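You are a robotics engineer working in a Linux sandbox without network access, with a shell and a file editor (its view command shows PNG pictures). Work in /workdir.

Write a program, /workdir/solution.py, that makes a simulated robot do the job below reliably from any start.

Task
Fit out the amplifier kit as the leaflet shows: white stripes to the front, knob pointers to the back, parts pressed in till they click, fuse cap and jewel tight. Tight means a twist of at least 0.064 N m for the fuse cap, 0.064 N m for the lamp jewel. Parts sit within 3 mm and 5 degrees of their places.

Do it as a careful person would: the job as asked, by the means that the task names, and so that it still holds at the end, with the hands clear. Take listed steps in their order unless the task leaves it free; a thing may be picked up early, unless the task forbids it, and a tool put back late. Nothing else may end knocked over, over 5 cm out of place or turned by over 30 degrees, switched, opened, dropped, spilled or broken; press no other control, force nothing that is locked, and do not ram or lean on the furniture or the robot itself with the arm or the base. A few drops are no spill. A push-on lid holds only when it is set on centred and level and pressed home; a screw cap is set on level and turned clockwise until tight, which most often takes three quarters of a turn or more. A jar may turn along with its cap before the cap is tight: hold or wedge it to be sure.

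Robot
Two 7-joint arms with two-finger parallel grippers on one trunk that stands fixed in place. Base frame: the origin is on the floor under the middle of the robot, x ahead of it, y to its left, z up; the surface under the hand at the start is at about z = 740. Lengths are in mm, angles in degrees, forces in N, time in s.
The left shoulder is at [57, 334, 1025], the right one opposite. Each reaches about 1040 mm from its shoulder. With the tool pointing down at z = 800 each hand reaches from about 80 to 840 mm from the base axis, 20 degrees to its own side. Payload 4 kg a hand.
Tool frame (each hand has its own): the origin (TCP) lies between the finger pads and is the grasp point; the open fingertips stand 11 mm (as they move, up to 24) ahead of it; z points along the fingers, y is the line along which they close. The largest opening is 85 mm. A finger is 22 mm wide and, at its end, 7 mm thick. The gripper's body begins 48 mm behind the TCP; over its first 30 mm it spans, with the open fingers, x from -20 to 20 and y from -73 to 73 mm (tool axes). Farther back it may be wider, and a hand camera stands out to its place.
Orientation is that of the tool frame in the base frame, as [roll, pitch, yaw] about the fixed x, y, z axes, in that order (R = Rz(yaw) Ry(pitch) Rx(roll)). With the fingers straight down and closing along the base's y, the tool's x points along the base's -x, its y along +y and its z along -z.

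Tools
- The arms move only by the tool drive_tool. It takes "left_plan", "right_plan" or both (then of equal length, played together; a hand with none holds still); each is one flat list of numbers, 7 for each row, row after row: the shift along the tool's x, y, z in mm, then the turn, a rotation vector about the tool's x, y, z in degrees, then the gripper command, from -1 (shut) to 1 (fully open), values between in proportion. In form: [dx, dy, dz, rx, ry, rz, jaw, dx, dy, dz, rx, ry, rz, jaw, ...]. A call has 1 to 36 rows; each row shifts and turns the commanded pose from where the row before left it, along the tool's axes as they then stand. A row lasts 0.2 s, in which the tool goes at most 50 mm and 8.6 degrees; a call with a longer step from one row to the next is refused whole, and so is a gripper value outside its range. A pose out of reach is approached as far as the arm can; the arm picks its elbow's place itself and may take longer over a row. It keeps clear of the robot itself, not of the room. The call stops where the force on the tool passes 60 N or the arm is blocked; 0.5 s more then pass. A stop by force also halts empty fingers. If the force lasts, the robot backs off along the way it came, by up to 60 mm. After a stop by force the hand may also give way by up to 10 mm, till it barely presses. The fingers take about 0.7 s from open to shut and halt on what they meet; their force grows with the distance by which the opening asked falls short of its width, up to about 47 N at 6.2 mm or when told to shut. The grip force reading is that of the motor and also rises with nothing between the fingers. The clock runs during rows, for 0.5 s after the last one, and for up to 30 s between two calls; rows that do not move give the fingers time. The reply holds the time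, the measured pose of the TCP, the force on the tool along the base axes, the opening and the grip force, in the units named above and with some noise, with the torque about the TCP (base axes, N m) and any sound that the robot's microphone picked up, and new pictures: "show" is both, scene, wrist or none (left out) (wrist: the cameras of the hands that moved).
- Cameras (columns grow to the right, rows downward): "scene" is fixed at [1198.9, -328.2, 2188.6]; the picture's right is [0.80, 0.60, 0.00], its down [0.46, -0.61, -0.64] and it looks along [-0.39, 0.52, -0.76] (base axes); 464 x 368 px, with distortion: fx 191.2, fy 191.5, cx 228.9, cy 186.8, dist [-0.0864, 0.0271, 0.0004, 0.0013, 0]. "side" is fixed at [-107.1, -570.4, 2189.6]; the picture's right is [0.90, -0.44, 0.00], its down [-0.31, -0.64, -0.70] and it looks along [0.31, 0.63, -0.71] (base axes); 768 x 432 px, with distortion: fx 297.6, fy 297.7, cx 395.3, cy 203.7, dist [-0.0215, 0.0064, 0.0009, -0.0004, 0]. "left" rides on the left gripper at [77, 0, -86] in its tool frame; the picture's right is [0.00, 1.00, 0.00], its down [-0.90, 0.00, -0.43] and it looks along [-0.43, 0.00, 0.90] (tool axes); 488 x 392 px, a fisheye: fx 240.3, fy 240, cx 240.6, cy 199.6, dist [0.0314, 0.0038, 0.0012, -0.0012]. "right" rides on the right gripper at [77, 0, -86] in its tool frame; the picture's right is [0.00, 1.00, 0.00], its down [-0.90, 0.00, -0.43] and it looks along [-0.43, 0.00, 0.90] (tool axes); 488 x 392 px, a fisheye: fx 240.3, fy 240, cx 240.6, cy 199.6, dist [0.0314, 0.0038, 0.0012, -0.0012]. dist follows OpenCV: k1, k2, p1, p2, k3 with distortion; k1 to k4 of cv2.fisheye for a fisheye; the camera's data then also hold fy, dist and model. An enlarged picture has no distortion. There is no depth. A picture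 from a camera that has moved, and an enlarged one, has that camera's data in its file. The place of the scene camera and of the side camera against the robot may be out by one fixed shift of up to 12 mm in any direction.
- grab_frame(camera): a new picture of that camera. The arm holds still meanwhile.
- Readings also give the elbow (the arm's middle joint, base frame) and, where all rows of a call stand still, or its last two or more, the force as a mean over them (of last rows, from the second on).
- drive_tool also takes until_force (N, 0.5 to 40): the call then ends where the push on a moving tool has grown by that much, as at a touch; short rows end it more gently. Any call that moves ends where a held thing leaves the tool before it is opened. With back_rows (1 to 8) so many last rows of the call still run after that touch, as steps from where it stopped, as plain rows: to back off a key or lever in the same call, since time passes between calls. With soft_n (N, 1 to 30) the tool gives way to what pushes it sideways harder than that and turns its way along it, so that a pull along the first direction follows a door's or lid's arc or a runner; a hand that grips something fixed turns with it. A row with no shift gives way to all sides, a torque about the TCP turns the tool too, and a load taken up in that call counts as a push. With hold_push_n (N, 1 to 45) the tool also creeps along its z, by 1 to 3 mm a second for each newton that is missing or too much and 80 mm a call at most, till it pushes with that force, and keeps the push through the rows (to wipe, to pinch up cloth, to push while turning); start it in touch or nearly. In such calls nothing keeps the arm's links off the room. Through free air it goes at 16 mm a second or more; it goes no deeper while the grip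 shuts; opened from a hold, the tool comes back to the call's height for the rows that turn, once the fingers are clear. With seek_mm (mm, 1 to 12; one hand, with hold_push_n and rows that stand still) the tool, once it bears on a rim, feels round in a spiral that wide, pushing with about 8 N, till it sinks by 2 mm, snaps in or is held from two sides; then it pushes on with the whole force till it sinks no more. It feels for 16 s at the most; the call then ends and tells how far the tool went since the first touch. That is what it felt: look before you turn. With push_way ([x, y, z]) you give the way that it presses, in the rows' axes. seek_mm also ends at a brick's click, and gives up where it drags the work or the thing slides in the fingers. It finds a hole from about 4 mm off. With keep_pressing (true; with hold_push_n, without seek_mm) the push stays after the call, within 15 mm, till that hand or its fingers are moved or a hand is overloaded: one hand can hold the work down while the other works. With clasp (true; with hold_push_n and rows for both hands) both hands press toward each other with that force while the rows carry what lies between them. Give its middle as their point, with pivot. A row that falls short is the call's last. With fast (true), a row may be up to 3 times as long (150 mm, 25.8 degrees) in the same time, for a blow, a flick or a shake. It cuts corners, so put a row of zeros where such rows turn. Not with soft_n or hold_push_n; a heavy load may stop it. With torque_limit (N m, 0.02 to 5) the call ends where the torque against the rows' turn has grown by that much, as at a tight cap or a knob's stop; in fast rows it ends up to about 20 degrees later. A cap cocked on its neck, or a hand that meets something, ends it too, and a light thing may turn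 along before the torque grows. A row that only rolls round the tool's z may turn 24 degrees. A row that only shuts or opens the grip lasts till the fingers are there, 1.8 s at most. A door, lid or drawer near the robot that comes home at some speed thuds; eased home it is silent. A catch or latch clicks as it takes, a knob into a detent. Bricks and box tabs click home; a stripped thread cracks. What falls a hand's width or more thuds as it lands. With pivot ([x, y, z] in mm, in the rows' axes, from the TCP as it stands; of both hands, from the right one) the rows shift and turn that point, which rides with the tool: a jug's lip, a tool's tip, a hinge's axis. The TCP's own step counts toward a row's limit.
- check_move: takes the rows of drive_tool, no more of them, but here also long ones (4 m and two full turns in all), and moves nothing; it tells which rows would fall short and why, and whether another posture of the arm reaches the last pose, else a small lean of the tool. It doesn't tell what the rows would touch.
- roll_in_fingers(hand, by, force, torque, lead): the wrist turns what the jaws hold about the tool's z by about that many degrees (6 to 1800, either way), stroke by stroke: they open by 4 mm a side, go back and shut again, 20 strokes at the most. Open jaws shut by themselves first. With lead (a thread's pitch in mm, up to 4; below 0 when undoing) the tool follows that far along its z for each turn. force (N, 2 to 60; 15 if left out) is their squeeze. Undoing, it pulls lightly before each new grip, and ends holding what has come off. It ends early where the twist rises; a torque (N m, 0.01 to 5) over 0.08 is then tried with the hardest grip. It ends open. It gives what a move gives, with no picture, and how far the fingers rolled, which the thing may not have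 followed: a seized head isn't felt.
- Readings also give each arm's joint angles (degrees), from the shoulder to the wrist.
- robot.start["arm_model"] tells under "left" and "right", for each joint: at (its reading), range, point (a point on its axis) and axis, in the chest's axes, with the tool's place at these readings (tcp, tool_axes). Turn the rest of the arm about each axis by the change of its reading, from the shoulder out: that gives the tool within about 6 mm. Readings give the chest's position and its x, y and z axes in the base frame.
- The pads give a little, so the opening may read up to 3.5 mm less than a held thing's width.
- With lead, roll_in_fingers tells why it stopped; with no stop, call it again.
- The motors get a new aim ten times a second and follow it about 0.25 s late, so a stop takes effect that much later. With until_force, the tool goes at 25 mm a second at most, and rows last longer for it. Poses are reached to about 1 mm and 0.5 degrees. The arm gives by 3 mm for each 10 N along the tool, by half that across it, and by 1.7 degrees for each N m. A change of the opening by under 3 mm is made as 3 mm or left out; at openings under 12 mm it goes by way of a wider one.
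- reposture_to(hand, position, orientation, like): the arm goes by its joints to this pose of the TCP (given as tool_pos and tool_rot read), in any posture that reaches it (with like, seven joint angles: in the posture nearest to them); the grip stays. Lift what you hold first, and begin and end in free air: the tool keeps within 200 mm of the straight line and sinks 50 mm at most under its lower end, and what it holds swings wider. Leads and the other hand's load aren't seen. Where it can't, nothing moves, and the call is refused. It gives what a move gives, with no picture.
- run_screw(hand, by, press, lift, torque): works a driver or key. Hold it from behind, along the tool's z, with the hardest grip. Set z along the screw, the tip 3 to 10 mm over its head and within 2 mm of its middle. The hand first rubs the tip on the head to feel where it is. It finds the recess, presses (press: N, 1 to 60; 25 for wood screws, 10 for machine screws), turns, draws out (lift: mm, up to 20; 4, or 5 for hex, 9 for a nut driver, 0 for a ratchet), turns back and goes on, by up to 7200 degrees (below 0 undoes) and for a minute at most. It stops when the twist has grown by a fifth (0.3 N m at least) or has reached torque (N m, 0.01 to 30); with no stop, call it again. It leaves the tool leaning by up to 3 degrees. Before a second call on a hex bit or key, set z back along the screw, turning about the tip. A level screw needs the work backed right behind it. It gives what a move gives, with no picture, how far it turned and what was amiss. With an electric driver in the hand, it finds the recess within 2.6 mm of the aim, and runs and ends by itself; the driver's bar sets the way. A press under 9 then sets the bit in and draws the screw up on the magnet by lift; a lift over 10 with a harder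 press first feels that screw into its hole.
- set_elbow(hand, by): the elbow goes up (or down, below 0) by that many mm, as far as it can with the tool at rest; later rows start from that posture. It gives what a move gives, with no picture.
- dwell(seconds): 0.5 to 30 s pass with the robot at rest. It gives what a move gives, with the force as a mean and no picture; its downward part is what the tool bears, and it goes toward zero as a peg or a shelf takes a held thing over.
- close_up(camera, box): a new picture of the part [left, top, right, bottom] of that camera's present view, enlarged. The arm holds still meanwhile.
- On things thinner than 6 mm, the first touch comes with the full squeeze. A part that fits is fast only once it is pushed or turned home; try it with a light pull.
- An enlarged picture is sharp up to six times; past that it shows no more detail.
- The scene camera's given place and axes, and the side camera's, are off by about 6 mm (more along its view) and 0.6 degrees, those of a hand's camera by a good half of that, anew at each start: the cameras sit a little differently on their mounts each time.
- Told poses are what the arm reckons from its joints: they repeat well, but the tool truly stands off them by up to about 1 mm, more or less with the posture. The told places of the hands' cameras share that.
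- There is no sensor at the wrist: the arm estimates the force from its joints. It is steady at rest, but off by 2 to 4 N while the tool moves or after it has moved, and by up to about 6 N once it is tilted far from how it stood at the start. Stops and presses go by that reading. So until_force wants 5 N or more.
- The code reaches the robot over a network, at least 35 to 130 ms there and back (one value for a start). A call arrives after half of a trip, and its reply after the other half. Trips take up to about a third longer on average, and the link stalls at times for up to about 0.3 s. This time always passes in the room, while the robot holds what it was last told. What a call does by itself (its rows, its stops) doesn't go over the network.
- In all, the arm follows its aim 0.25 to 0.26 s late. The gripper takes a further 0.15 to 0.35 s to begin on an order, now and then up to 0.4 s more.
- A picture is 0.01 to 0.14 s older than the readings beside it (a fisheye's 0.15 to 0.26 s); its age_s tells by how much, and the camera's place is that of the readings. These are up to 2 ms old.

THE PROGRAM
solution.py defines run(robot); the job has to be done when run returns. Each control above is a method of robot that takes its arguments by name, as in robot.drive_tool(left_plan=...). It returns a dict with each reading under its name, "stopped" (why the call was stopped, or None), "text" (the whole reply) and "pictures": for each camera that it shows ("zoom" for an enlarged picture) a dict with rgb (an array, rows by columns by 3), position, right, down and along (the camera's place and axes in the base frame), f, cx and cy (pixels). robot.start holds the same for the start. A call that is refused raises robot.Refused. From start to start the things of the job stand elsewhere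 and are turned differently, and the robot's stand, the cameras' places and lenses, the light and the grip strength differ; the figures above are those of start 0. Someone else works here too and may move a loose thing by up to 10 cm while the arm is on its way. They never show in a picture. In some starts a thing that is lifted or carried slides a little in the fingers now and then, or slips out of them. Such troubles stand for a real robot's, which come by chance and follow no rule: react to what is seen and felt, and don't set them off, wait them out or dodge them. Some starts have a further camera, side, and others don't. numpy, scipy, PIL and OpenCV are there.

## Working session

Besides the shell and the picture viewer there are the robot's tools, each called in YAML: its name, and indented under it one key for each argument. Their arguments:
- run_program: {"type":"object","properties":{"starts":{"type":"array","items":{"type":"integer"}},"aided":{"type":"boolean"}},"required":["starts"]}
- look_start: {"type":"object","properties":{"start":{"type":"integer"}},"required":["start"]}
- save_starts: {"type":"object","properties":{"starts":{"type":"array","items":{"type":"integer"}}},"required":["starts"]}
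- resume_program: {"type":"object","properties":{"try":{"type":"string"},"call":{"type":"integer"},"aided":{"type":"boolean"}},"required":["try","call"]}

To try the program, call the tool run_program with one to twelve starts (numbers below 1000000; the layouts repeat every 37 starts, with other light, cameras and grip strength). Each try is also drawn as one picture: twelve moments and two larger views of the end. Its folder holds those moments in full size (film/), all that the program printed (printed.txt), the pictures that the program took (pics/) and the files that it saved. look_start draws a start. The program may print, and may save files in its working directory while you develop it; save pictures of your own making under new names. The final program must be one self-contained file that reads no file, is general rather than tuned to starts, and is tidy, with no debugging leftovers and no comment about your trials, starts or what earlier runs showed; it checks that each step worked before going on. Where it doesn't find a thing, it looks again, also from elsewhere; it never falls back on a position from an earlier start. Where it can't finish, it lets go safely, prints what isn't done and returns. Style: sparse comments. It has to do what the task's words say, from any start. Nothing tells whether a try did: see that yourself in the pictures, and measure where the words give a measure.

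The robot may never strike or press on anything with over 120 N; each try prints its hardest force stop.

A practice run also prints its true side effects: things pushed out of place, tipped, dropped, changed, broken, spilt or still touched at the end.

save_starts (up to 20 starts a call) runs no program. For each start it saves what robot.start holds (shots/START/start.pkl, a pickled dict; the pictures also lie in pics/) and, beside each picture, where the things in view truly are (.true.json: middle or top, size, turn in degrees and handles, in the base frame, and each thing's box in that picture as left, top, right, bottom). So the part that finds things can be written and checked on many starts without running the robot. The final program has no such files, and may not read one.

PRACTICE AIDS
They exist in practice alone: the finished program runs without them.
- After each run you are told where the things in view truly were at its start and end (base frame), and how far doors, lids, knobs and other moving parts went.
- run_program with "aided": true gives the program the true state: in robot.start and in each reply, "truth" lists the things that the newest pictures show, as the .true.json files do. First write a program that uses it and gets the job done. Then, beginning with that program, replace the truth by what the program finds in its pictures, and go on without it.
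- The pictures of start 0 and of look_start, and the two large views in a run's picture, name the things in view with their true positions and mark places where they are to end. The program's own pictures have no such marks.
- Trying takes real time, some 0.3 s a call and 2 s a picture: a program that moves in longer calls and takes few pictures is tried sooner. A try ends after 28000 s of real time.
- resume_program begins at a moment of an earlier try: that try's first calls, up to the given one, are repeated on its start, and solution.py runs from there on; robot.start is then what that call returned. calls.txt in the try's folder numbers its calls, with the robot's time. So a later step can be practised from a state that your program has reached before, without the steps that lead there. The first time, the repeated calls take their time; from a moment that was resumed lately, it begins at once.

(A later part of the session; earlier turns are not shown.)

```bash
cd /workdir; sed -n 1,700p solution.py
```

```text
"""Fits out the amplifier kit: finds the parts with the hand cameras and seats them in the leaflet's order."""
from collections import Counter
from contextlib import suppress
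from dataclasses import dataclass, replace
from functools import cached_property, lru_cache
from itertools import product

import cv2
import numpy as np
from scipy.optimize import least_squares
from scipy.spatial.transform import Rotation
from scipy.stats import theilslopes

UP = np.array([0., 0., 1.])
TABLE, TRAY_FLOOR, TRAY_RIM, BLOCK_TOP, STAND_TOP, DECK, SOCKET_TOP = 740., 746., 750., 757.5, 762., 796., 811.
BOARD, PITCH, RIM, SPIGOT = 100., 66., 6., 12.
HALVES = dict(chassis=np.array([200., 100.]), block=BOARD, tray=BOARD)


@dataclass
class Kind:
    """A part as a solid of revolution, with heights counted from its lower end."""
    walls: list         # (from height, radius, to height, radius, colour)
    face: tuple         # colour of the top, its dome's height and radius, radius of a ring on it
    clear: float        # how well its outline agrees with a clear picture of it
    grips: tuple        # heights at which it can be held, the best first
    width: float        # between the fingers
    lowest: float       # height that a fingertip has to stay above
    rim: float          # height at which its lower end meets its place
    seat: float         # height of its lower end when home
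    count: int = 1
    plug: bool = False
    keyed: bool = False

    @property
    def length(self):
        return self.walls[-1][2] + self.face[1]

    @property
    def short(self):
        return self.length < 40

    @property
    def radius(self):
        return max(max(w[1], w[3]) for w in self.walls)

    @property
    def rest(self):
        """Lying on a level surface: the height of its middle, and the slope of its axis."""
        middle, points = self.length / 2, [w[k:k + 2] for w in self.walls for k in (0, 2)]
        return max((r0 + (r1 - r0) * (middle - z0) / (z1 - z0), (r1 - r0) / (z1 - z0))
                   for (z0, r0), (z1, r1) in product(points, points) if z0 < middle < z1)


KINDS = {
    'rectifier': Kind([(12, 16, 37.5, 16, 'orange'), (37.5, 14.5, 67, 21.5, 'glass'), (67, 21.5, 84, 14.5, 'glass'),
                       (84, 14.5, 94, 14.5, 'glass')],
                      ('metal', 10, 14.2, 0), 0.47, (68, 75, 60, 30), 43, 40, 811, 797.8, 1, True, True),
    'output': Kind([(12, 16, 37.5, 16, 'black'), (37.5, 18.5, 89, 18.5, 'glass')],
                   ('metal', 9.5, 18, 0), 0.36, (70, 82, 55, 42), 37, 40, 811, 797.8, 2, True, True),
    'capacitor': Kind([(12, 16.5, 24, 16.5, 'black'), (24, 16.5, 74, 16.5, 'green')],
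                      ('metal', 0, 0, 13), 0.45, (55, 66, 42, 30), 33, 26, 811, 797.8, 2, True, True),
    'preamp': Kind([(12, 14.5, 31.5, 14.5, 'red'), (31.5, 13.5, 63, 13.5, 'glass')],
                   ('metal', 9, 13, 0), 0.45, (50, 59, 42, 30), 27, 33, 811, 797.8, 4, True, True),
    'shield': Kind([(0, 18.5, 80, 18.5, 'metal')], ('metal', 0, 0, 8), 0.5, (64, 72, 48, 32, 18), 37, 30, 811, 796, 4),
    'fuse': Kind([(0, 3.15, 6, 3.15, 'metal'), (6, 3, 26, 3, 'glass'), (26, 3.15, 32, 2.9, 'metal')],
                 ('metal', 0, 0, 0), 0.35, (27,), 6.3, 17.5, 812, 796),
    'cap': Kind([(0, 11.5, 35.5, 11.5, 'black')], ('black', 0, 0, 0), 0.45, (27, 18), 23, 12, 812, 799),
    'jewel': Kind([(0, 12, 14, 12, None)], ('red', 6, 9.5, 0), 0.6, (10,), 24, 1.5, 803, 799),
    'knob': Kind([(0, 13, 3, 13, 'cream'), (3, 9.7, 18, 9.7, 'cream')],
                 ('cream', 0, 0, 0), 0.55, (13,), 19.3, 3.8, 810, 798, 4, keyed=True),
}

# Places in the chassis frame (x along it, y to its back), grouped as the leaflet's steps.
STEPS = [
    [('rectifier', -72, 64), ('output', 0, 64), ('output', 72, 64)],
    [('capacitor', -160, -8), ('capacitor', 160, -8)],
    [('preamp', x, -4) for x in (-90, -30, 30, 90)],
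    [('shield', x, -4) for x in (-90, -30, 30, 90)],
    [('fuse', -162, -70)],
    [('cap', -162, -70), ('jewel', 162, -70)],
    [('knob', x, -66) for x in (-90, -30, 30, 90)],
]
PLACES = [place for step in STEPS for place in step]
PRESSED, SCREWED = ('rectifier', 'output', 'capacitor', 'preamp', 'shield', 'knob'), ('cap', 'jewel')
COVERS = {'shield': 'preamp', 'cap': 'fuse'}
SOCKETS = np.array([place[1:] for step in STEPS[:3] for place in step], float)


def rot(axis, degrees):
    return Rotation.from_rotvec(np.multiply.outer(degrees, axis), degrees=True).as_matrix()


def unit(v):
    return v / (np.linalg.norm(v, axis=-1, keepdims=True) + 1e-9)


def heading(degrees):
    a = np.radians(degrees)
    return np.stack([np.cos(a), np.sin(a), 0 * a], -1)


def bearing(v):
    return np.degrees(np.arctan2(v[..., 1], v[..., 0]))


def wrap(degrees):
    return (degrees + 180) % 360 - 180


def grid(*axes):
    return np.stack(np.meshgrid(*axes, indexing='ij'), -1).reshape(-1, len(axes)).astype(float)


def ramp(x, zero, one):
    return np.clip((x - zero) / (one - zero), 0, 1)


# ---------------------------------------------------------------- pictures

BINS = 8
COLOURS = ['red', 'orange', 'green', 'black', 'cream', 'metal', 'wood', 'blue', 'mat', 'ground']
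MAT_HUE = np.array([0., -0.23])


class Camera:
    """What is learnt about a hand camera."""

    def __init__(self):
        self.fix = np.zeros(6)       # how it sits on its mount, in mm and degrees
        self.offset = np.zeros(3)    # how far its arm stands off the told poses
        self.cast = np.zeros(2)      # its colour cast

    def balance(self, views):
        """Takes the commonest greenish hue in the pictures for the mat's."""
        hues = np.concatenate([view.hues()[0][::6, ::6].reshape(-1, 2) for view in views])
        hue = MAT_HUE
        for _ in range(10):
            hue = np.average(hues, 0, np.exp(-((hues - hue) ** 2).sum(1) / 0.005) + 1e-12)
        self.cast = self.cast + hue - MAT_HUE


class View:
    """An undistorted picture with its camera."""

    def __init__(self, picture, camera):
        self.picture, self.camera, self.rgb, self.f = picture, camera, picture['rgb'], picture['f']
        self.centre = np.array([picture['cx'], picture['cy']]) - 0.5
        self.correct()

    def correct(self):
        u, _, v = np.linalg.svd(np.stack([self.picture[k] for k in ('right', 'down', 'along')], 1))
        self.eye = self.picture['position'] + self.camera.offset + u @ v @ self.camera.fix[:3]
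        self.axes = u @ v @ Rotation.from_rotvec(self.camera.fix[3:], degrees=True).as_matrix()

    def project(self, points):
        c = (points - self.eye) @ self.axes
        return self.centre + self.f * c[..., :2] / np.maximum(c[..., 2:], 1)

    def sees(self, points, border=0):
        uv = self.project(points)
        return ((uv >= border) & (uv <= np.array(self.rgb.shape[1::-1]) - 1 - border)).all(-1)

    def sample(self, points, image=None):
        uv = self.project(points).astype(np.float32)
        return cv2.remap(self.rgb if image is None else image, uv[..., 0], uv[..., 1], cv2.INTER_LINEAR)

    def plan(self, middle, half, step, yaw=0., image=None):
        """The picture as seen on the level plane through `middle`; columns run along x, rows along y."""
        g = np.arange(-half, half + step / 2, step)
        return self.sample(middle + g[None, :, None] * heading(yaw) + g[:, None, None] * heading(yaw + 90), image)

    def logs(self, floor):
        return np.log(cv2.GaussianBlur(self.rgb.astype(np.float32), (0, 0), 1.1) + floor)

    def hues(self):
        logs = self.logs(6)
        return logs[..., ::2] - logs[..., 1:2] - self.camera.cast.astype(np.float32), logs

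    @cached_property
    def colours(self):
        hues, logs = self.hues()
        u, v = hues.transpose(2, 0, 1)
        light = logs[..., 1] - np.clip(np.percentile(logs[::4, ::4, 1], 65), np.log(60), np.log(110))

        def near(u0, v0, du, dv):
            return ramp(np.hypot((u - u0) / du, (v - v0) / dv), 1.6, 0.8)
        maps = dict(red=ramp(u, 0.5, 0.75) * ramp(v, -0.85, -0.65),
                    orange=ramp(u, 0.3, 0.42) * ramp(v, -0.65, -0.85),
                    green=ramp(u, -0.1, -0.25) * ramp(v, -0.27, -0.4),
                    black=ramp(light, -0.2, -0.55) * ramp(np.hypot(u - 0.12, v + 0.25), 0.48, 0.33),
                    cream=near(0.15, -0.36, 0.1, 0.12) * ramp(light, -0.5, 0.1),
                    metal=near(0.12, -0.17, 0.09, 0.13) * ramp(light, -1.1, -0.7),
                    wood=near(0.33, -0.58, 0.15, 0.2),
                    blue=ramp(v - u, -0.1, 0.1),
                    mat=near(*MAT_HUE, 0.07, 0.09))
        maps['ground'] = np.maximum(maps['mat'], maps['wood'])
        return (1 + 254 * np.array([maps[c] for c in COLOURS])).astype(np.uint8)

    @cached_property
    def edges(self):
        strength, angle = thin_edges(self.logs(25))
        return [(255 * strength * ramp(np.cos(2 * angle - 2 * np.pi * b / BINS), 0.45, 0.87)).astype(np.uint8)
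                for b in range(BINS)]

    @lru_cache(20)
    def evidence(self, spread):
        """Maps of edges by direction, widened by `spread` pixels, then of colours; 0 only on the border."""
        disc = cv2.getStructuringElement(cv2.MORPH_ELLIPSE, (2 * spread + 1,) * 2)
        maps = [cv2.GaussianBlur(cv2.dilate(edge, disc), (0, 0), 0.3 + 0.45 * spread) for edge in self.edges]
        clutter = [cv2.blur(maps[b - BINS // 2], (2 * spread + 7,) * 2) for b in range(BINS)]
        maps = np.concatenate([[cv2.max(cv2.addWeighted(a, 1, b, -0.7, 0), 1) for a, b in zip(maps, clutter)],
                               self.colours])
        maps[:, [0, -1]] = maps[:, :, [0, -1]] = 0
        return maps

    def edge_maps(self, point, along):
        d = self.project(point + along) - self.project(point)
        return np.round(np.arctan2(d[..., 0], -d[..., 1]) * BINS / np.pi).astype(int) % BINS


def thin_edges(logs):
    gx, gy = cv2.Sobel(logs, -1, 1, 0, scale=1 / 8), cv2.Sobel(logs, -1, 0, 1, scale=1 / 8)
    xx, yy, xy = (gx * gx).sum(-1), (gy * gy).sum(-1), (gx * gy).sum(-1)
    angle = 0.5 * np.arctan2(2 * xy, xx - yy)
    size = np.sqrt(0.5 * (xx + yy + np.hypot(xx - yy, 2 * xy)))
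    y, x = np.indices(size.shape, np.float32)
    crest = np.ones(size.shape, bool)
    for s in (-1, 1):
        crest &= size >= cv2.remap(size, x + s * np.cos(angle), y + s * np.sin(angle), cv2.INTER_LINEAR)
    noise = max(np.percentile(size, 25), 0.002)
    return crest * ramp(size, 2.5 * noise, 2.5 * noise + 0.035) ** 0.7, angle


# ---------------------------------------------------------------- outlines of the parts

def marks_of(kind):
    """Rows of (height, radius, angle, slope, role, weight, map); the roles are named in `outline`."""
    rows, rings = [], {}
    for z0, r0, z1, r1, colour in kind.walls:
        trust = 0.6 if colour == 'glass' else 1
        n = int(np.clip((z1 - z0) / 5, 1, 8))
        for t, s in grid((np.arange(n) + 0.5) / n, (-1, 1)):
            rows.append((z0 + t * (z1 - z0), r0 + t * (r1 - r0), s, (r1 - r0) / (z1 - z0), 0, trust * (z1 - z0) / n, 0))
        if colour != 'glass':
            rings.update({(z0, round(r0)): r0, (z1, round(r1)): r1})
        if colour in COLOURS:
            rows += [(z0 + t * (z1 - z0), r0, a, 0, 3, (z1 - z0) * r0 / 3, BINS + COLOURS.index(colour))
                     for t in (0.25, 0.75) for a in (-0.7, 0.3, 0.7)]
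    colour, height, radius, ring = kind.face
    top, wide = kind.walls[-1][2:4]
    if height:
        if colour != 'metal':
            rings[top, round(radius)] = radius
        rows += [(top, radius, a, 0, 2, radius * np.pi / 10, 0) for a in np.arange(20) * np.pi / 10]
    if ring:
        rings[top, round(ring)] = ring
    for (z, _), r in rings.items():
        rows += [(z, r, a, 0, 1, r * np.pi / 8, 0) for a in np.arange(16) * np.pi / 8]
    r = 0.5 * (ring + wide) if 0 < ring < wide / 2 else 0.5 * (radius or wide)
    rows += [(top + 0.85 * height, r, a, np.inf, 3, wide ** 2 / (16 if colour == 'metal' else 4),
              BINS + COLOURS.index(colour)) for a in (0.4, 2, 3.5, 5.1)]
    rows += [(t * kind.length, kind.radius + 4, s, 0, 4, 1, BINS + COLOURS.index('ground'))
             for t, s in grid((0.15, 0.5, 0.85), (-1, 1))]
    return np.array(rows).T


MARKS = {name: marks_of(kind) for name, kind in KINDS.items()}


def outline(name, view, foot, axis):
    """For each pose, the part's marks in space with their evidence maps and weights."""
    kind = KINDS[name]
    z, r, angle, slope, role, length, layer = MARKS[name]
    flank, _, dome, paint, ground = (role == k for k in range(5))
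    on_top = np.isinf(slope)
    slope = np.where(on_top, 0, slope)
    high = ((view.eye - foot) * axis).sum(-1, keepdims=True)
    out = view.eye - foot - high * axis
    far = np.linalg.norm(out, axis=-1, keepdims=True) + 1e-6
    frame = np.stack([out / far, np.cross(axis, out / far), axis], 1)

    graze = (r + slope * (high - z)) / far
    phi = np.where(flank | ground, angle * np.arccos(np.clip(graze, -1, 1)), angle)
    shown = ~flank | (abs(graze) < 1)
    c, s, one = np.cos(phi), np.sin(phi), np.ones_like(phi)
    point = np.stack([r * c, r * s, z * one], -1)
    along = np.where(flank[:, None], np.stack([slope * c, slope * s, one], -1), np.stack([-s, c, 0 * one], -1))
    solids = [(w[0], w[2], min(w[1], w[3]) * (0.75 if w[4] == 'glass' else 1)) for w in kind.walls]
    if kind.face[1]:
        _, height, radius, _ = kind.face
        top = kind.walls[-1][2]
        lean = np.arctan2(far, (high - top) * radius / height)
        c, s = c[:, dome], s[:, dome]
        point[:, dome] = np.stack([radius * c * np.cos(lean), radius * s, top - height * c * np.sin(lean)], -1)
        along[:, dome] = unit(np.stack([-radius * s * np.cos(lean), radius * c, height * s * np.sin(lean)], -1))
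        shown[:, dome] = c < 1.3 * np.cos(lean) ** 4
        solids.append((top, top + 0.55 * height, 0.8 * radius))

    ray = np.stack([far, 0 * far, high], -1) - point
    nearest = -(point[..., :2] * ray[..., :2]).sum(-1) / ((ray[..., :2] ** 2).sum(-1) + 1e-9)
    rise = np.where(abs(ray[..., 2]) < 1e-3, 1e-3, ray[..., 2])
    for z0, z1, radius in solids:
        a, b = (z0 + 0.3 - point[..., 2]) / rise, (z1 - 0.3 - point[..., 2]) / rise
        a, b = np.maximum(np.minimum(a, b), 0), np.maximum(a, b)
        t = np.clip(nearest, a, b)
        shown &= (b <= a) | (np.hypot(*(point[..., i] + t * ray[..., i] for i in (0, 1))) > radius - 0.3)

    ray = unit(ray)
    facing = np.where(on_top, ray[..., 2], (ray[..., :2] * unit(point[..., :2])).sum(-1))
    mirror = ~on_top & (layer == BINS + COLOURS.index('metal'))
    facing = np.where(mirror, ramp(facing, 0.6, 0.9), facing)
    weight = shown * length * np.where(paint, np.maximum(facing, 0), np.linalg.norm(np.cross(along, ray), axis=-1))
    for chosen in (role < 3, paint, ground):
        weight[:, chosen] /= weight[:, chosen].sum(1, keepdims=True) + 1e-6
    point = foot[:, None] + point @ frame
    layer = np.where(role < 3, view.edge_maps(point, along @ frame), layer.astype(int))
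< truncated lines 318-397 >
...each pose, its best score and the foot that gave it."""
    n = 10000 // len(shifts)
    scores = np.concatenate([agreement(name, views, foot[i:i + n], axis[i:i + n], shifts, spread)
                             for i in range(0, len(foot), n)])
    return scores.max(1), foot + shifts[scores.argmax(1)]


def refine(name, views, foot, axis, steps, turn=0., pitch=0., rise=0.):
    """Coarse-to-fine search round a pose; `turn` and `pitch` are degrees, `rise` mm, for each mm of step."""
    half = KINDS[name].length / 2 if name in KINDS else 0
    level = unit(np.cross(axis, UP)) if abs(axis[2]) < 0.9 else heading(0.)
    score = 0
    for step in steps:
        around, five = step * np.arange(-3, 4), step * np.arange(-2, 3)
        turns = grid(five * turn if turn else [0], five * pitch if pitch else [0])
        axes = rot(unit(np.cross(level, axis)), turns[:, 0]) @ rot(level, turns[:, 1]) @ axis
        feet = foot + half * (axis - axes)
        scores, feet = best_of(name, views, feet, axes, grid(around, around, five * rise if rise else [0]), step)
        k = scores.argmax()
        score, foot, axis = scores[k], feet[k], axes[k]
    return score, foot, axis


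def refit(name, views, frame, steps=(4, 2, 1, 0.4)):
    score, origin, axis = refine(name, views, frame.origin, heading(frame.yaw), steps, turn=0.5)
    return score, Frame(origin, bearing(axis))


def find_frames(name, views, width, period):
    """The likeliest places of the chassis or a board, as (score, frame), the best first."""
    poses = grid(np.arange(430, 751, 80), np.arange(-width, width + 1, 80), [0], np.arange(0, period, 5))
    around = np.arange(-36, 40, 8)
    scores, feet = best_of(name, views, poses[:, :3], heading(poses[:, 3]), grid(around, around, [0]), 4.5)
    found = []
    for _ in range(8):
        k = scores.argmax()
        found.append(refit(name, views, Frame(feet[k], poses[k, 3]), (3, 1.5, 0.6)))
        scores[(np.linalg.norm(feet - feet[k], axis=1) < 30) & (abs(wrap(poses[:, 3] - poses[k, 3])) < 90)] = 0
    return sorted(found, key=lambda fit: -fit[0])


def holes_of(block):
    return np.array([block.at(x, y, BLOCK_TOP - SPIGOT) for x, y in PITCH * grid((-1, 0, 1), (-1, 0, 1))])


def find_boards(views):
    """The tray, known by its rim, and the block, known by the valves in it, with the lower of their scores."""
    def filled(frame):
        scores = [best_of(name, views, holes_of(frame), np.tile(UP, (9, 1)), grid((-2, 0, 2), (-2, 0, 2), [0]), 1)[0]
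                  for name in KINDS if KINDS[name].plug]
        return np.sort(np.max(scores, 0))[-5:].mean()
    found = find_frames('block', views, 560, 90)
    score, tray = max((refit('tray', views, frame, (2, 1, 0.5)) for _, frame in found), key=lambda fit: fit[0])
    blocks = [((score + filled(frame)) / 2 * (np.linalg.norm(frame.origin - tray.origin) > 180), frame)
              for score, frame in found]
    other, block = max(blocks, key=lambda fit: fit[0])
    return min(score, other), block, tray


FINE = 0.25


def dots(angles, radius, size, inner, outer):
    g = np.arange(-outer, outer + FINE / 2, FINE)
    x, y = np.meshgrid(g, g)
    distance = np.min([np.hypot(x - a, y - b) for a, b, _ in radius * heading(angles)], 0)
    mask = (np.hypot(x, y) > inner) & (np.hypot(x, y) < outer) & ~((abs(x) < 3) & (y < 0) & (y > -7.5))
    return ramp(distance, size + 0.4, size - 0.4).astype(np.float32), mask.astype(np.float32)


PIN_HOLES, DIAL = dots(np.arange(22.5, 360, 45), 8.73, 1.7, 6, 11.5), dots(np.arange(-45, 226, 27), 16.4, 1.1, 14, 19)
LANDMARKS = [(x, y, SOCKET_TOP) for x, y in SOCKETS] + [(x, y, DECK) for _, x, y in STEPS[-1]]


def sightings(view, chassis, reach):
    """The sockets and dials that the picture shows within `reach` of their places, as (landmark, point)."""
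    found = []
    for landmark in LANDMARKS:
        (template, mask), sign = (PIN_HOLES, -1) if landmark[2] == SOCKET_TOP else (DIAL, 1)
        middle = chassis.at(*landmark)
        if not view.sees(middle + 16 * heading(np.arange(0., 360, 45))).all():
            continue
        patch = view.plan(middle, len(template) // 2 * FINE + reach, FINE, chassis.yaw)[..., 0].astype(np.float32)
        match = np.nan_to_num(sign * cv2.matchTemplate(patch, template, cv2.TM_CCOEFF_NORMED, mask=mask), posinf=0)
        j, i = np.unravel_index(match.argmax(), match.shape)
        if 0.62 < match[j, i] <= 1 and min(i, j) > 0 and max(i, j) < len(match) - 1:
            x, y = ((k + 0.5 * (a - c) / (a - 2 * b + c - 1e-9)) * FINE - reach
                    for k, (a, b, c) in ((i, match[j, i - 1:i + 2]), (j, match[j - 1:j + 2, i])))
            found.append((landmark, chassis.at(landmark[0] + x, landmark[1] + y, landmark[2])))
    return found


def adjust(views, chassis, reach, cameras=()):
    """Fits the chassis, and those cameras and their arms, to the landmarks; also tells how many were seen."""
    seen = [(view, [(mark, view.project(point)) for mark, point in sightings(view, chassis, reach)]) for view in views]
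    seen = [(view, *map(np.array, zip(*marks))) for view, marks in seen if marks]
    count = sum(len(marks) for _, marks, _ in seen)
    if count < 3:
        return chassis, count

    def misses(x):
        for camera, values in zip(cameras, x[3:].reshape(-1, 8)):
            camera.fix, camera.offset = values[:6].copy(), np.r_[values[6:], 0]
        for view in views:
            view.correct()
        out = [x[3:] * np.tile([0.05, 0.05, 0.05, 0.4, 0.4, 0.4, 0.15, 0.15], len(cameras))]
        for view, marks, pixels in seen:
            points = np.r_[x[:2], 0] + marks @ rot(UP, x[2]).T
            size = np.linalg.norm(points - view.eye, axis=1, keepdims=True) / view.f
            out.append(((view.project(points) - pixels) * size).ravel())
        return np.concatenate(out)
    x = np.concatenate([chassis.origin[:2], [chassis.yaw], *(np.r_[c.fix, c.offset[:2]] for c in cameras)])
    x = least_squares(misses, x, loss='soft_l1', f_scale=reach / 10).x
    misses(x)
    return Frame(np.r_[x[:2], 0], x[2]), count


@dataclass(eq=False)
class Part:
    name: str
    foot: np.ndarray            # middle of its lower end
    axis: np.ndarray
    mark: np.ndarray = None     # the way its stripe faces; for a knob, away from its pointer
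    home: tuple = None          # the place on the chassis at which it sits
    fast: bool = False          # pressed or screwed home
    score: float = 0.           # how well pictures bore its pose out; 0 while that is in doubt
    failures: tuple = ()        # tool poses at which a grip on it did not work

    @property
    def kind(self):
        return KINDS[self.name]

    @property
    def upright(self):
        return self.axis[2] > 0.9

    @property
    def lying(self):
        return abs(self.axis[2]) < 0.9

    @property
    def middle(self):
        return self.foot + self.axis * self.kind.length / 2

    @property
    def top(self):
        return self.foot + self.axis * self.kind.length

    @property
    def frame(self):
        """Its axes: toward its mark if that is known, else upward or ahead; sideways; along it."""
        x = self.mark if self.mark is not None else UP if self.lying else heading(0.)
        y = unit(np.cross(self.axis, x))
        return np.stack([np.cross(y, self.axis), y, self.axis], 1)

    def moved(self, p, R):
        return replace(self, foot=p + R @ self.foot, axis=R @ self.axis, mark=R @ self.frame[:, 0])

    def obstacles(self):
        if not self.upright and not self.lying:
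            return reversed_part(self).obstacles()
        if self.upright:
            steps = [(self.kind.walls[-1][3], self.kind.length)]
            steps += [(r0, z1 if r1 == r0 else (z0 + z1) / 2) for z0, r0, z1, r1, _ in self.kind.walls
                      if r0 > steps[0][0] + 0.5]
            return [(*(self.foot + z * self.axis)[:2], 0, 0, 0, r, self.foot[2] + z) for r, z in steps]
        top = self.middle[2] + abs(self.axis[2]) * self.kind.length / 2 + self.kind.radius
        return [(*self.middle[:2], bearing(self.axis), self.kind.length / 2, self.kind.radius, 0, top)]

    def overlaps(self, other):
        if self.upright and other.home and COVERS.get(self.name) == other.name:
            return False
        a, b = (p.foot + np.outer(np.linspace(0.2, 0.8, 5) * p.kind.length, p.axis) for p in (self, other))
        return np.linalg.norm(a[:, None] - b, axis=-1).min() < 0.8 * (self.kind.radius + other.kind.radius)


def laid(name, point, yaw):
    """The part lying on a level surface, with its middle over the point."""
    height, slope = KINDS[name].rest
    axis = unit(heading(yaw) + slope * UP)
    return Part(name, point + height * UP - axis * KINDS[name].length / 2, axis)


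def score_of(part, views):
    return agreement(part.name, views, part.foot[None], part.axis[None], np.zeros((1, 3)), 0.5)[0, 0]


def fitted(part, views, steps, free=False):
    """The part where the pictures show it, scored; if `free`, its height and slope are sought too."""
    turn = 2.5 * part.lying
    _, foot, axis = refine(part.name, views, part.foot, part.axis, steps, turn, turn * free, free)
    part = replace(part, foot=foot, axis=axis)
    return replace(part, score=score_of(part, views))


def reversed_part(part):
    return replace(part, foot=part.top, axis=-part.axis)


def looks_like_top(part, view):
    """Above 0 if the part's upper end looks like a top: the shield's is a light plate with a hole, the cap's plain."""
    circle, logs = heading(np.arange(0., 360, 10)), view.logs(12)
    shifts = grid([0], np.arange(-2, 2.1, 0.5), np.arange(-4, 4.1, 0.25))
    inner, outer, plate = (view.sample(part.top + (shifts[:, None] + radius * circle) @ part.frame.T, logs)
                           for radius in (7, 9, 12.5))
    ring = np.percentile(np.linalg.norm(outer - inner, axis=-1), 25, axis=1).max()
    if part.name == 'cap':
        return 0.22 - ring
    return max(ring - 0.15, 0) + np.median(plate.mean(-1)) - np.median(logs.mean(-1)) + 0.4


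def centroid(values, weights, cut):
    weights = np.maximum(weights - cut * weights.max(-1, keepdims=True), 0) + 1e-9
    return weights @ values / weights.sum(-1)


def centred(part, view):
    """The plug, shifted across the line of sight till the edges of its base lie evenly on either side."""
    low, radius, high = part.kind.walls[0][:3]
    side, across = unit(np.cross(part.axis, view.eye - part.foot)), np.arange(-radius - 5, radius + 5.05, 0.1)
    strip = part.foot + np.arange(low - 20, high - 2, 0.5)[:, None, None] * part.axis + across[:, None] * side
    edges = np.linalg.norm(np.gradient(view.sample(strip, view.logs(12)), axis=1), axis=-1)
    edges = (edges * ramp(abs(across), radius - 12, radius - 10)).astype(np.float32)
    match = cv2.matchTemplate(np.pad(edges, ((0, 0), (60, 60))), edges[:, ::-1].copy(), cv2.TM_CCORR)[0]
    return replace(part, foot=part.foot + side * centroid(np.linspace(-3, 3, 121), match - match.min(), 0.7))


def read_mark(part, view):
    """The contrast of the part's stripe or pointer in the picture, and the way that its mark then faces."""
    part, angles = centred(part, view) if part.kind.plug else part, np.arange(0., 360, 0.5)
    out, round_it = heading(angles) @ part.frame.T, heading(angles + 90) @ part.frame.T
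    blue = cv2.GaussianBlur(np.log(view.rgb[..., 2] + np.float32(12)), (0, 0), 0.7)
    if part.kind.plug:
        low, radius, high = part.kind.walls[0][:3]
        line = part.foot + np.linspace(low + 2, high - 2, 9)[:, None, None] * part.axis + (radius + 0.4) * out
        shown, half = out @ unit(np.cross(part.axis, np.cross(view.eye - part.foot, part.axis))) > 0.4, 1.5
    else:
        line = part.top - np.linspace(4, 9, 9)[:, None, None] * out
        shown, half, blue = True, 1., -blue
    left, *middle, right = (view.sample(line + k * half * round_it, blue) for k in (-2.2, -0.5, 0, 0.5, 2.2))
    contrast = np.median(np.mean(middle, 0) - np.maximum(left, right), 0) * shown * view.sees(line[4], 3)
    k = contrast.argmax()
    mark = unit(centroid(out, contrast * (abs(wrap(angles - angles[k])) < 15), 0.4))
    if part.name == 'knob':
        radii, across = np.arange(1.5, 8.1, 0.25), np.arange(-5, 5.05, 0.1)
        bar = np.interp(abs(across[30:-30]), (0, 0.8, 1.4, 2), (1, 1, -1.3, -1.3)).astype(np.float32)
        for _ in range(2):
            side = np.cross(part.axis, mark)
            strip = view.sample(part.top - radii[:, None, None] * mark + across[:, None] * side, blue)
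            middles = centroid(across[20:-20], cv2.matchTemplate(strip, bar[None] - bar.mean(), cv2.TM_CCORR), 0.5)
            mark = unit(mark - theilslopes(middles, radii)[0] * side)
    return contrast[k], mark


def marks_seen(part, views):
    """Plain readings of the part's mark, as (degrees by which a stripe was seen from aside, mark), the best first."""
    readings = [(view, *read_mark(part, view)) for view in views]
    return sorted(((abs(wrap(bearing(mark) - bearing(view.eye - part.foot))) if part.kind.plug else -contrast, mark)
                   for view, contrast, mark in readings if contrast > 0.28), key=lambda reading: reading[0])


def clear_mark(part, views, within):
    return next((mark for aside, mark in marks_seen(part, views) if aside < within), None)


class Bench:
    """What is known of the things on the table."""

    def __init__(self):
        self.chassis = self.block = self.tray = self.stand = None
        self.back = 740.
        self.parts = []

    def at(self, place):
        return next((part for part in self.parts if part.home == place), None)

    def target(self, place):
        name, x, y = place
        return Part(name, self.chassis.at(x, y, KINDS[name].seat), UP, heading(self.chassis.yaw - 90), place, score=1)

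    def follow(self, name, frame, least):
        """Takes the chassis or a board, with what is on it, to be at the frame if that is `least` or more away."""
        was = getattr(self, name)
        turn = wrap(frame.yaw - was.yaw) if name == 'chassis' else (frame.yaw - was.yaw + 45) % 90 - 45
        R = rot(UP, turn)
        shift = frame.origin - R @ was.origin
        if np.linalg.norm(frame.origin - was.origin) + abs(turn) * 2 < least:
            return False
        for part in self.parts:
            if was.covers(part.middle, HALVES[name]):
                part.foot, part.axis = shift + R @ part.foot, R @ part.axis
                part.mark = None if part.mark is None else R @ part.mark
        if name == 'tray':
            self.stand = Frame(shift + R @ self.stand.origin, self.stand.yaw + turn)
        setattr(self, name, Frame(frame.origin, was.yaw + turn))
        return True

    def level(self, points):
        return np.select([getattr(self, name).covers(points, half) for name, half in HALVES.items()],
                         [DECK, BLOCK_TOP, TRAY_FLOOR], TABLE)

    def depth(self, goal):
        """How far a part sinks from the rim of that place."""
        if goal.home:
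```

```bash
cd /workdir; sed -n 316,400p solution.py
```

```text
    point = foot[:, None] + point @ frame
    layer = np.where(role < 3, view.edge_maps(point, along @ frame), layer.astype(int))
    return point, layer, weight[..., None] * np.stack([role < 3, paint, ground], -1)


def border(half, height, layer, weight, centre=(0, 0), count=8):
    """Marks along a level rectangle, as rows of (x, y, height, direction, map, weight); map -1 is an edge."""
    layer = BINS + COLOURS.index(layer) if layer else -1
    half, rows = np.broadcast_to(half, 2), []
    for t, s in grid((np.arange(count) + 0.5) * 2 / count - 1, (-1, 1)):
        rows += [(t * half[0], s * half[1], 0), (s * half[0], t * half[1], 90)]
    return [(centre[0] + x, centre[1] + y, height, a, layer, weight / len(rows)) for x, y, a in rows]


PATTERNS = {name: np.array(rows).T for name, rows in dict(
    chassis=border((200, 100), DECK, None, 1, count=6) + border((190, 92), DECK, 'blue', 0.7, count=4)
    + border((110, 34), DECK, 'blue', 0.3, count=2)
    + [mark for x in (-160, 160) for mark in border((25, 12), 858, 'black', 0.25, (x, 70), 1)]
    + [mark for x, y in SOCKETS for mark in border(12, SOCKET_TOP, 'cream', 1 / 9, (x, y), 1)[:2]],
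    block=border(BOARD, BLOCK_TOP, None, 1) + border(BOARD - 6, BLOCK_TOP, 'wood', 1, count=5)
    + border(BOARD + 12, TABLE, 'mat', 1, count=5),
    tray=border(BOARD, TRAY_RIM, None, 0.5) + border(BOARD - RIM, TRAY_RIM, None, 0.5)
    + border(BOARD - 6, TRAY_RIM, 'wood', 1, count=5) + border(BOARD + 12, TABLE, 'mat', 1, count=5),
    stand=border(12, STAND_TOP, None, 1, count=5) + border(8, STAND_TOP, 'wood', 1, count=1)
    + border(18, TRAY_FLOOR, 'ground', 1, count=1),
).items()}


def pattern(name, view, origin, axis):
    """As `outline`, for the chassis and the boards; `axis` is their x."""
    x, y, z, angle, layer, weight = PATTERNS[name]
    frame = np.stack([axis, np.cross(UP, axis), np.broadcast_to(UP, axis.shape)], 1)
    point = origin[:, None] + np.stack([x, y, z], -1) @ frame
    main = np.isin(layer - BINS, [COLOURS.index('wood'), COLOURS.index('blue')])
    groups = np.stack([layer < 0, main, (layer >= 0) & ~main], -1)
    layer = np.where(layer < 0, view.edge_maps(point, heading(angle) @ frame), layer.astype(int))
    return point, layer, np.broadcast_to(weight[:, None] * groups, (*layer.shape, 3))


def agreement(name, views, foot, axis, shifts, spread):
    """How well edges, colours and surroundings bear out the thing at each pose and shift, about 1 for a clear part."""
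    total, seen = np.zeros((2, len(foot), len(shifts), 3), np.float32)
    for view in views:
        if name in KINDS:
            near = view.sees(foot + axis * KINDS[name].length / 2, -20)
        else:
            near = view.sees(foot + UP * TABLE, -150)
        if not near.any():
            continue
        point, layer, weight = (outline if name in KINDS else pattern)(name, view, foot[near], axis[near])
        a, b = ((point - view.eye) @ view.axes).astype(np.float32), (shifts @ view.axes).astype(np.float32)
        maps = view.evidence(max(1, round(spread * view.f / max(a[..., 2].mean(), 60))))
        _, rows, columns = maps.shape
        x, y, depth = (a[:, None, :, i] + b[None, :, None, i] for i in range(3))
        scale = np.float32(view.f) / np.maximum(depth, 1)
        x = np.clip(x * scale + np.float32(view.centre[0] + 0.5), 0, columns - 1).astype(np.int32)
        y = np.clip(y * scale + np.float32(view.centre[1] + 0.5), 0, rows - 1).astype(np.int32)
        found = maps.ravel()[(layer * rows * columns).astype(np.int32)[:, None] + y * columns + x]
        weight = weight.astype(np.float32)
        total[near] += found @ weight / 255
        seen[near] += (found > 0) @ weight
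    edges, colours, surroundings = np.moveaxis(total / np.maximum(seen, 1), -1, 0)
    return edges * (0.35 + 0.65 * colours) * (0.6 + 0.4 * surroundings) / (KINDS[name].clear if name in KINDS else 0.42)


# ---------------------------------------------------------------- finding things

@dataclass
class Frame:
    """Where the chassis or a board stands; its origin is at height 0."""
    origin: np.ndarray
    yaw: float

    def at(self, x, y, z):
        return self.origin + rot(UP, self.yaw) @ (x, y, z)

    def covers(self, points, half):
        return (abs((points - self.origin) @ rot(UP, self.yaw))[..., :2] < half).all(-1)


def best_of(name, views, foot, axis, shifts, spread):
    """For each pose, its best score and the foot that gave it."""
    n = 10000 // len(shifts)
    scores = np.concatenate([agreement(name, views, foot[i:i + n], axis[i:i + n], shifts, spread)
                             for i in range(0, len(foot), n)])
```

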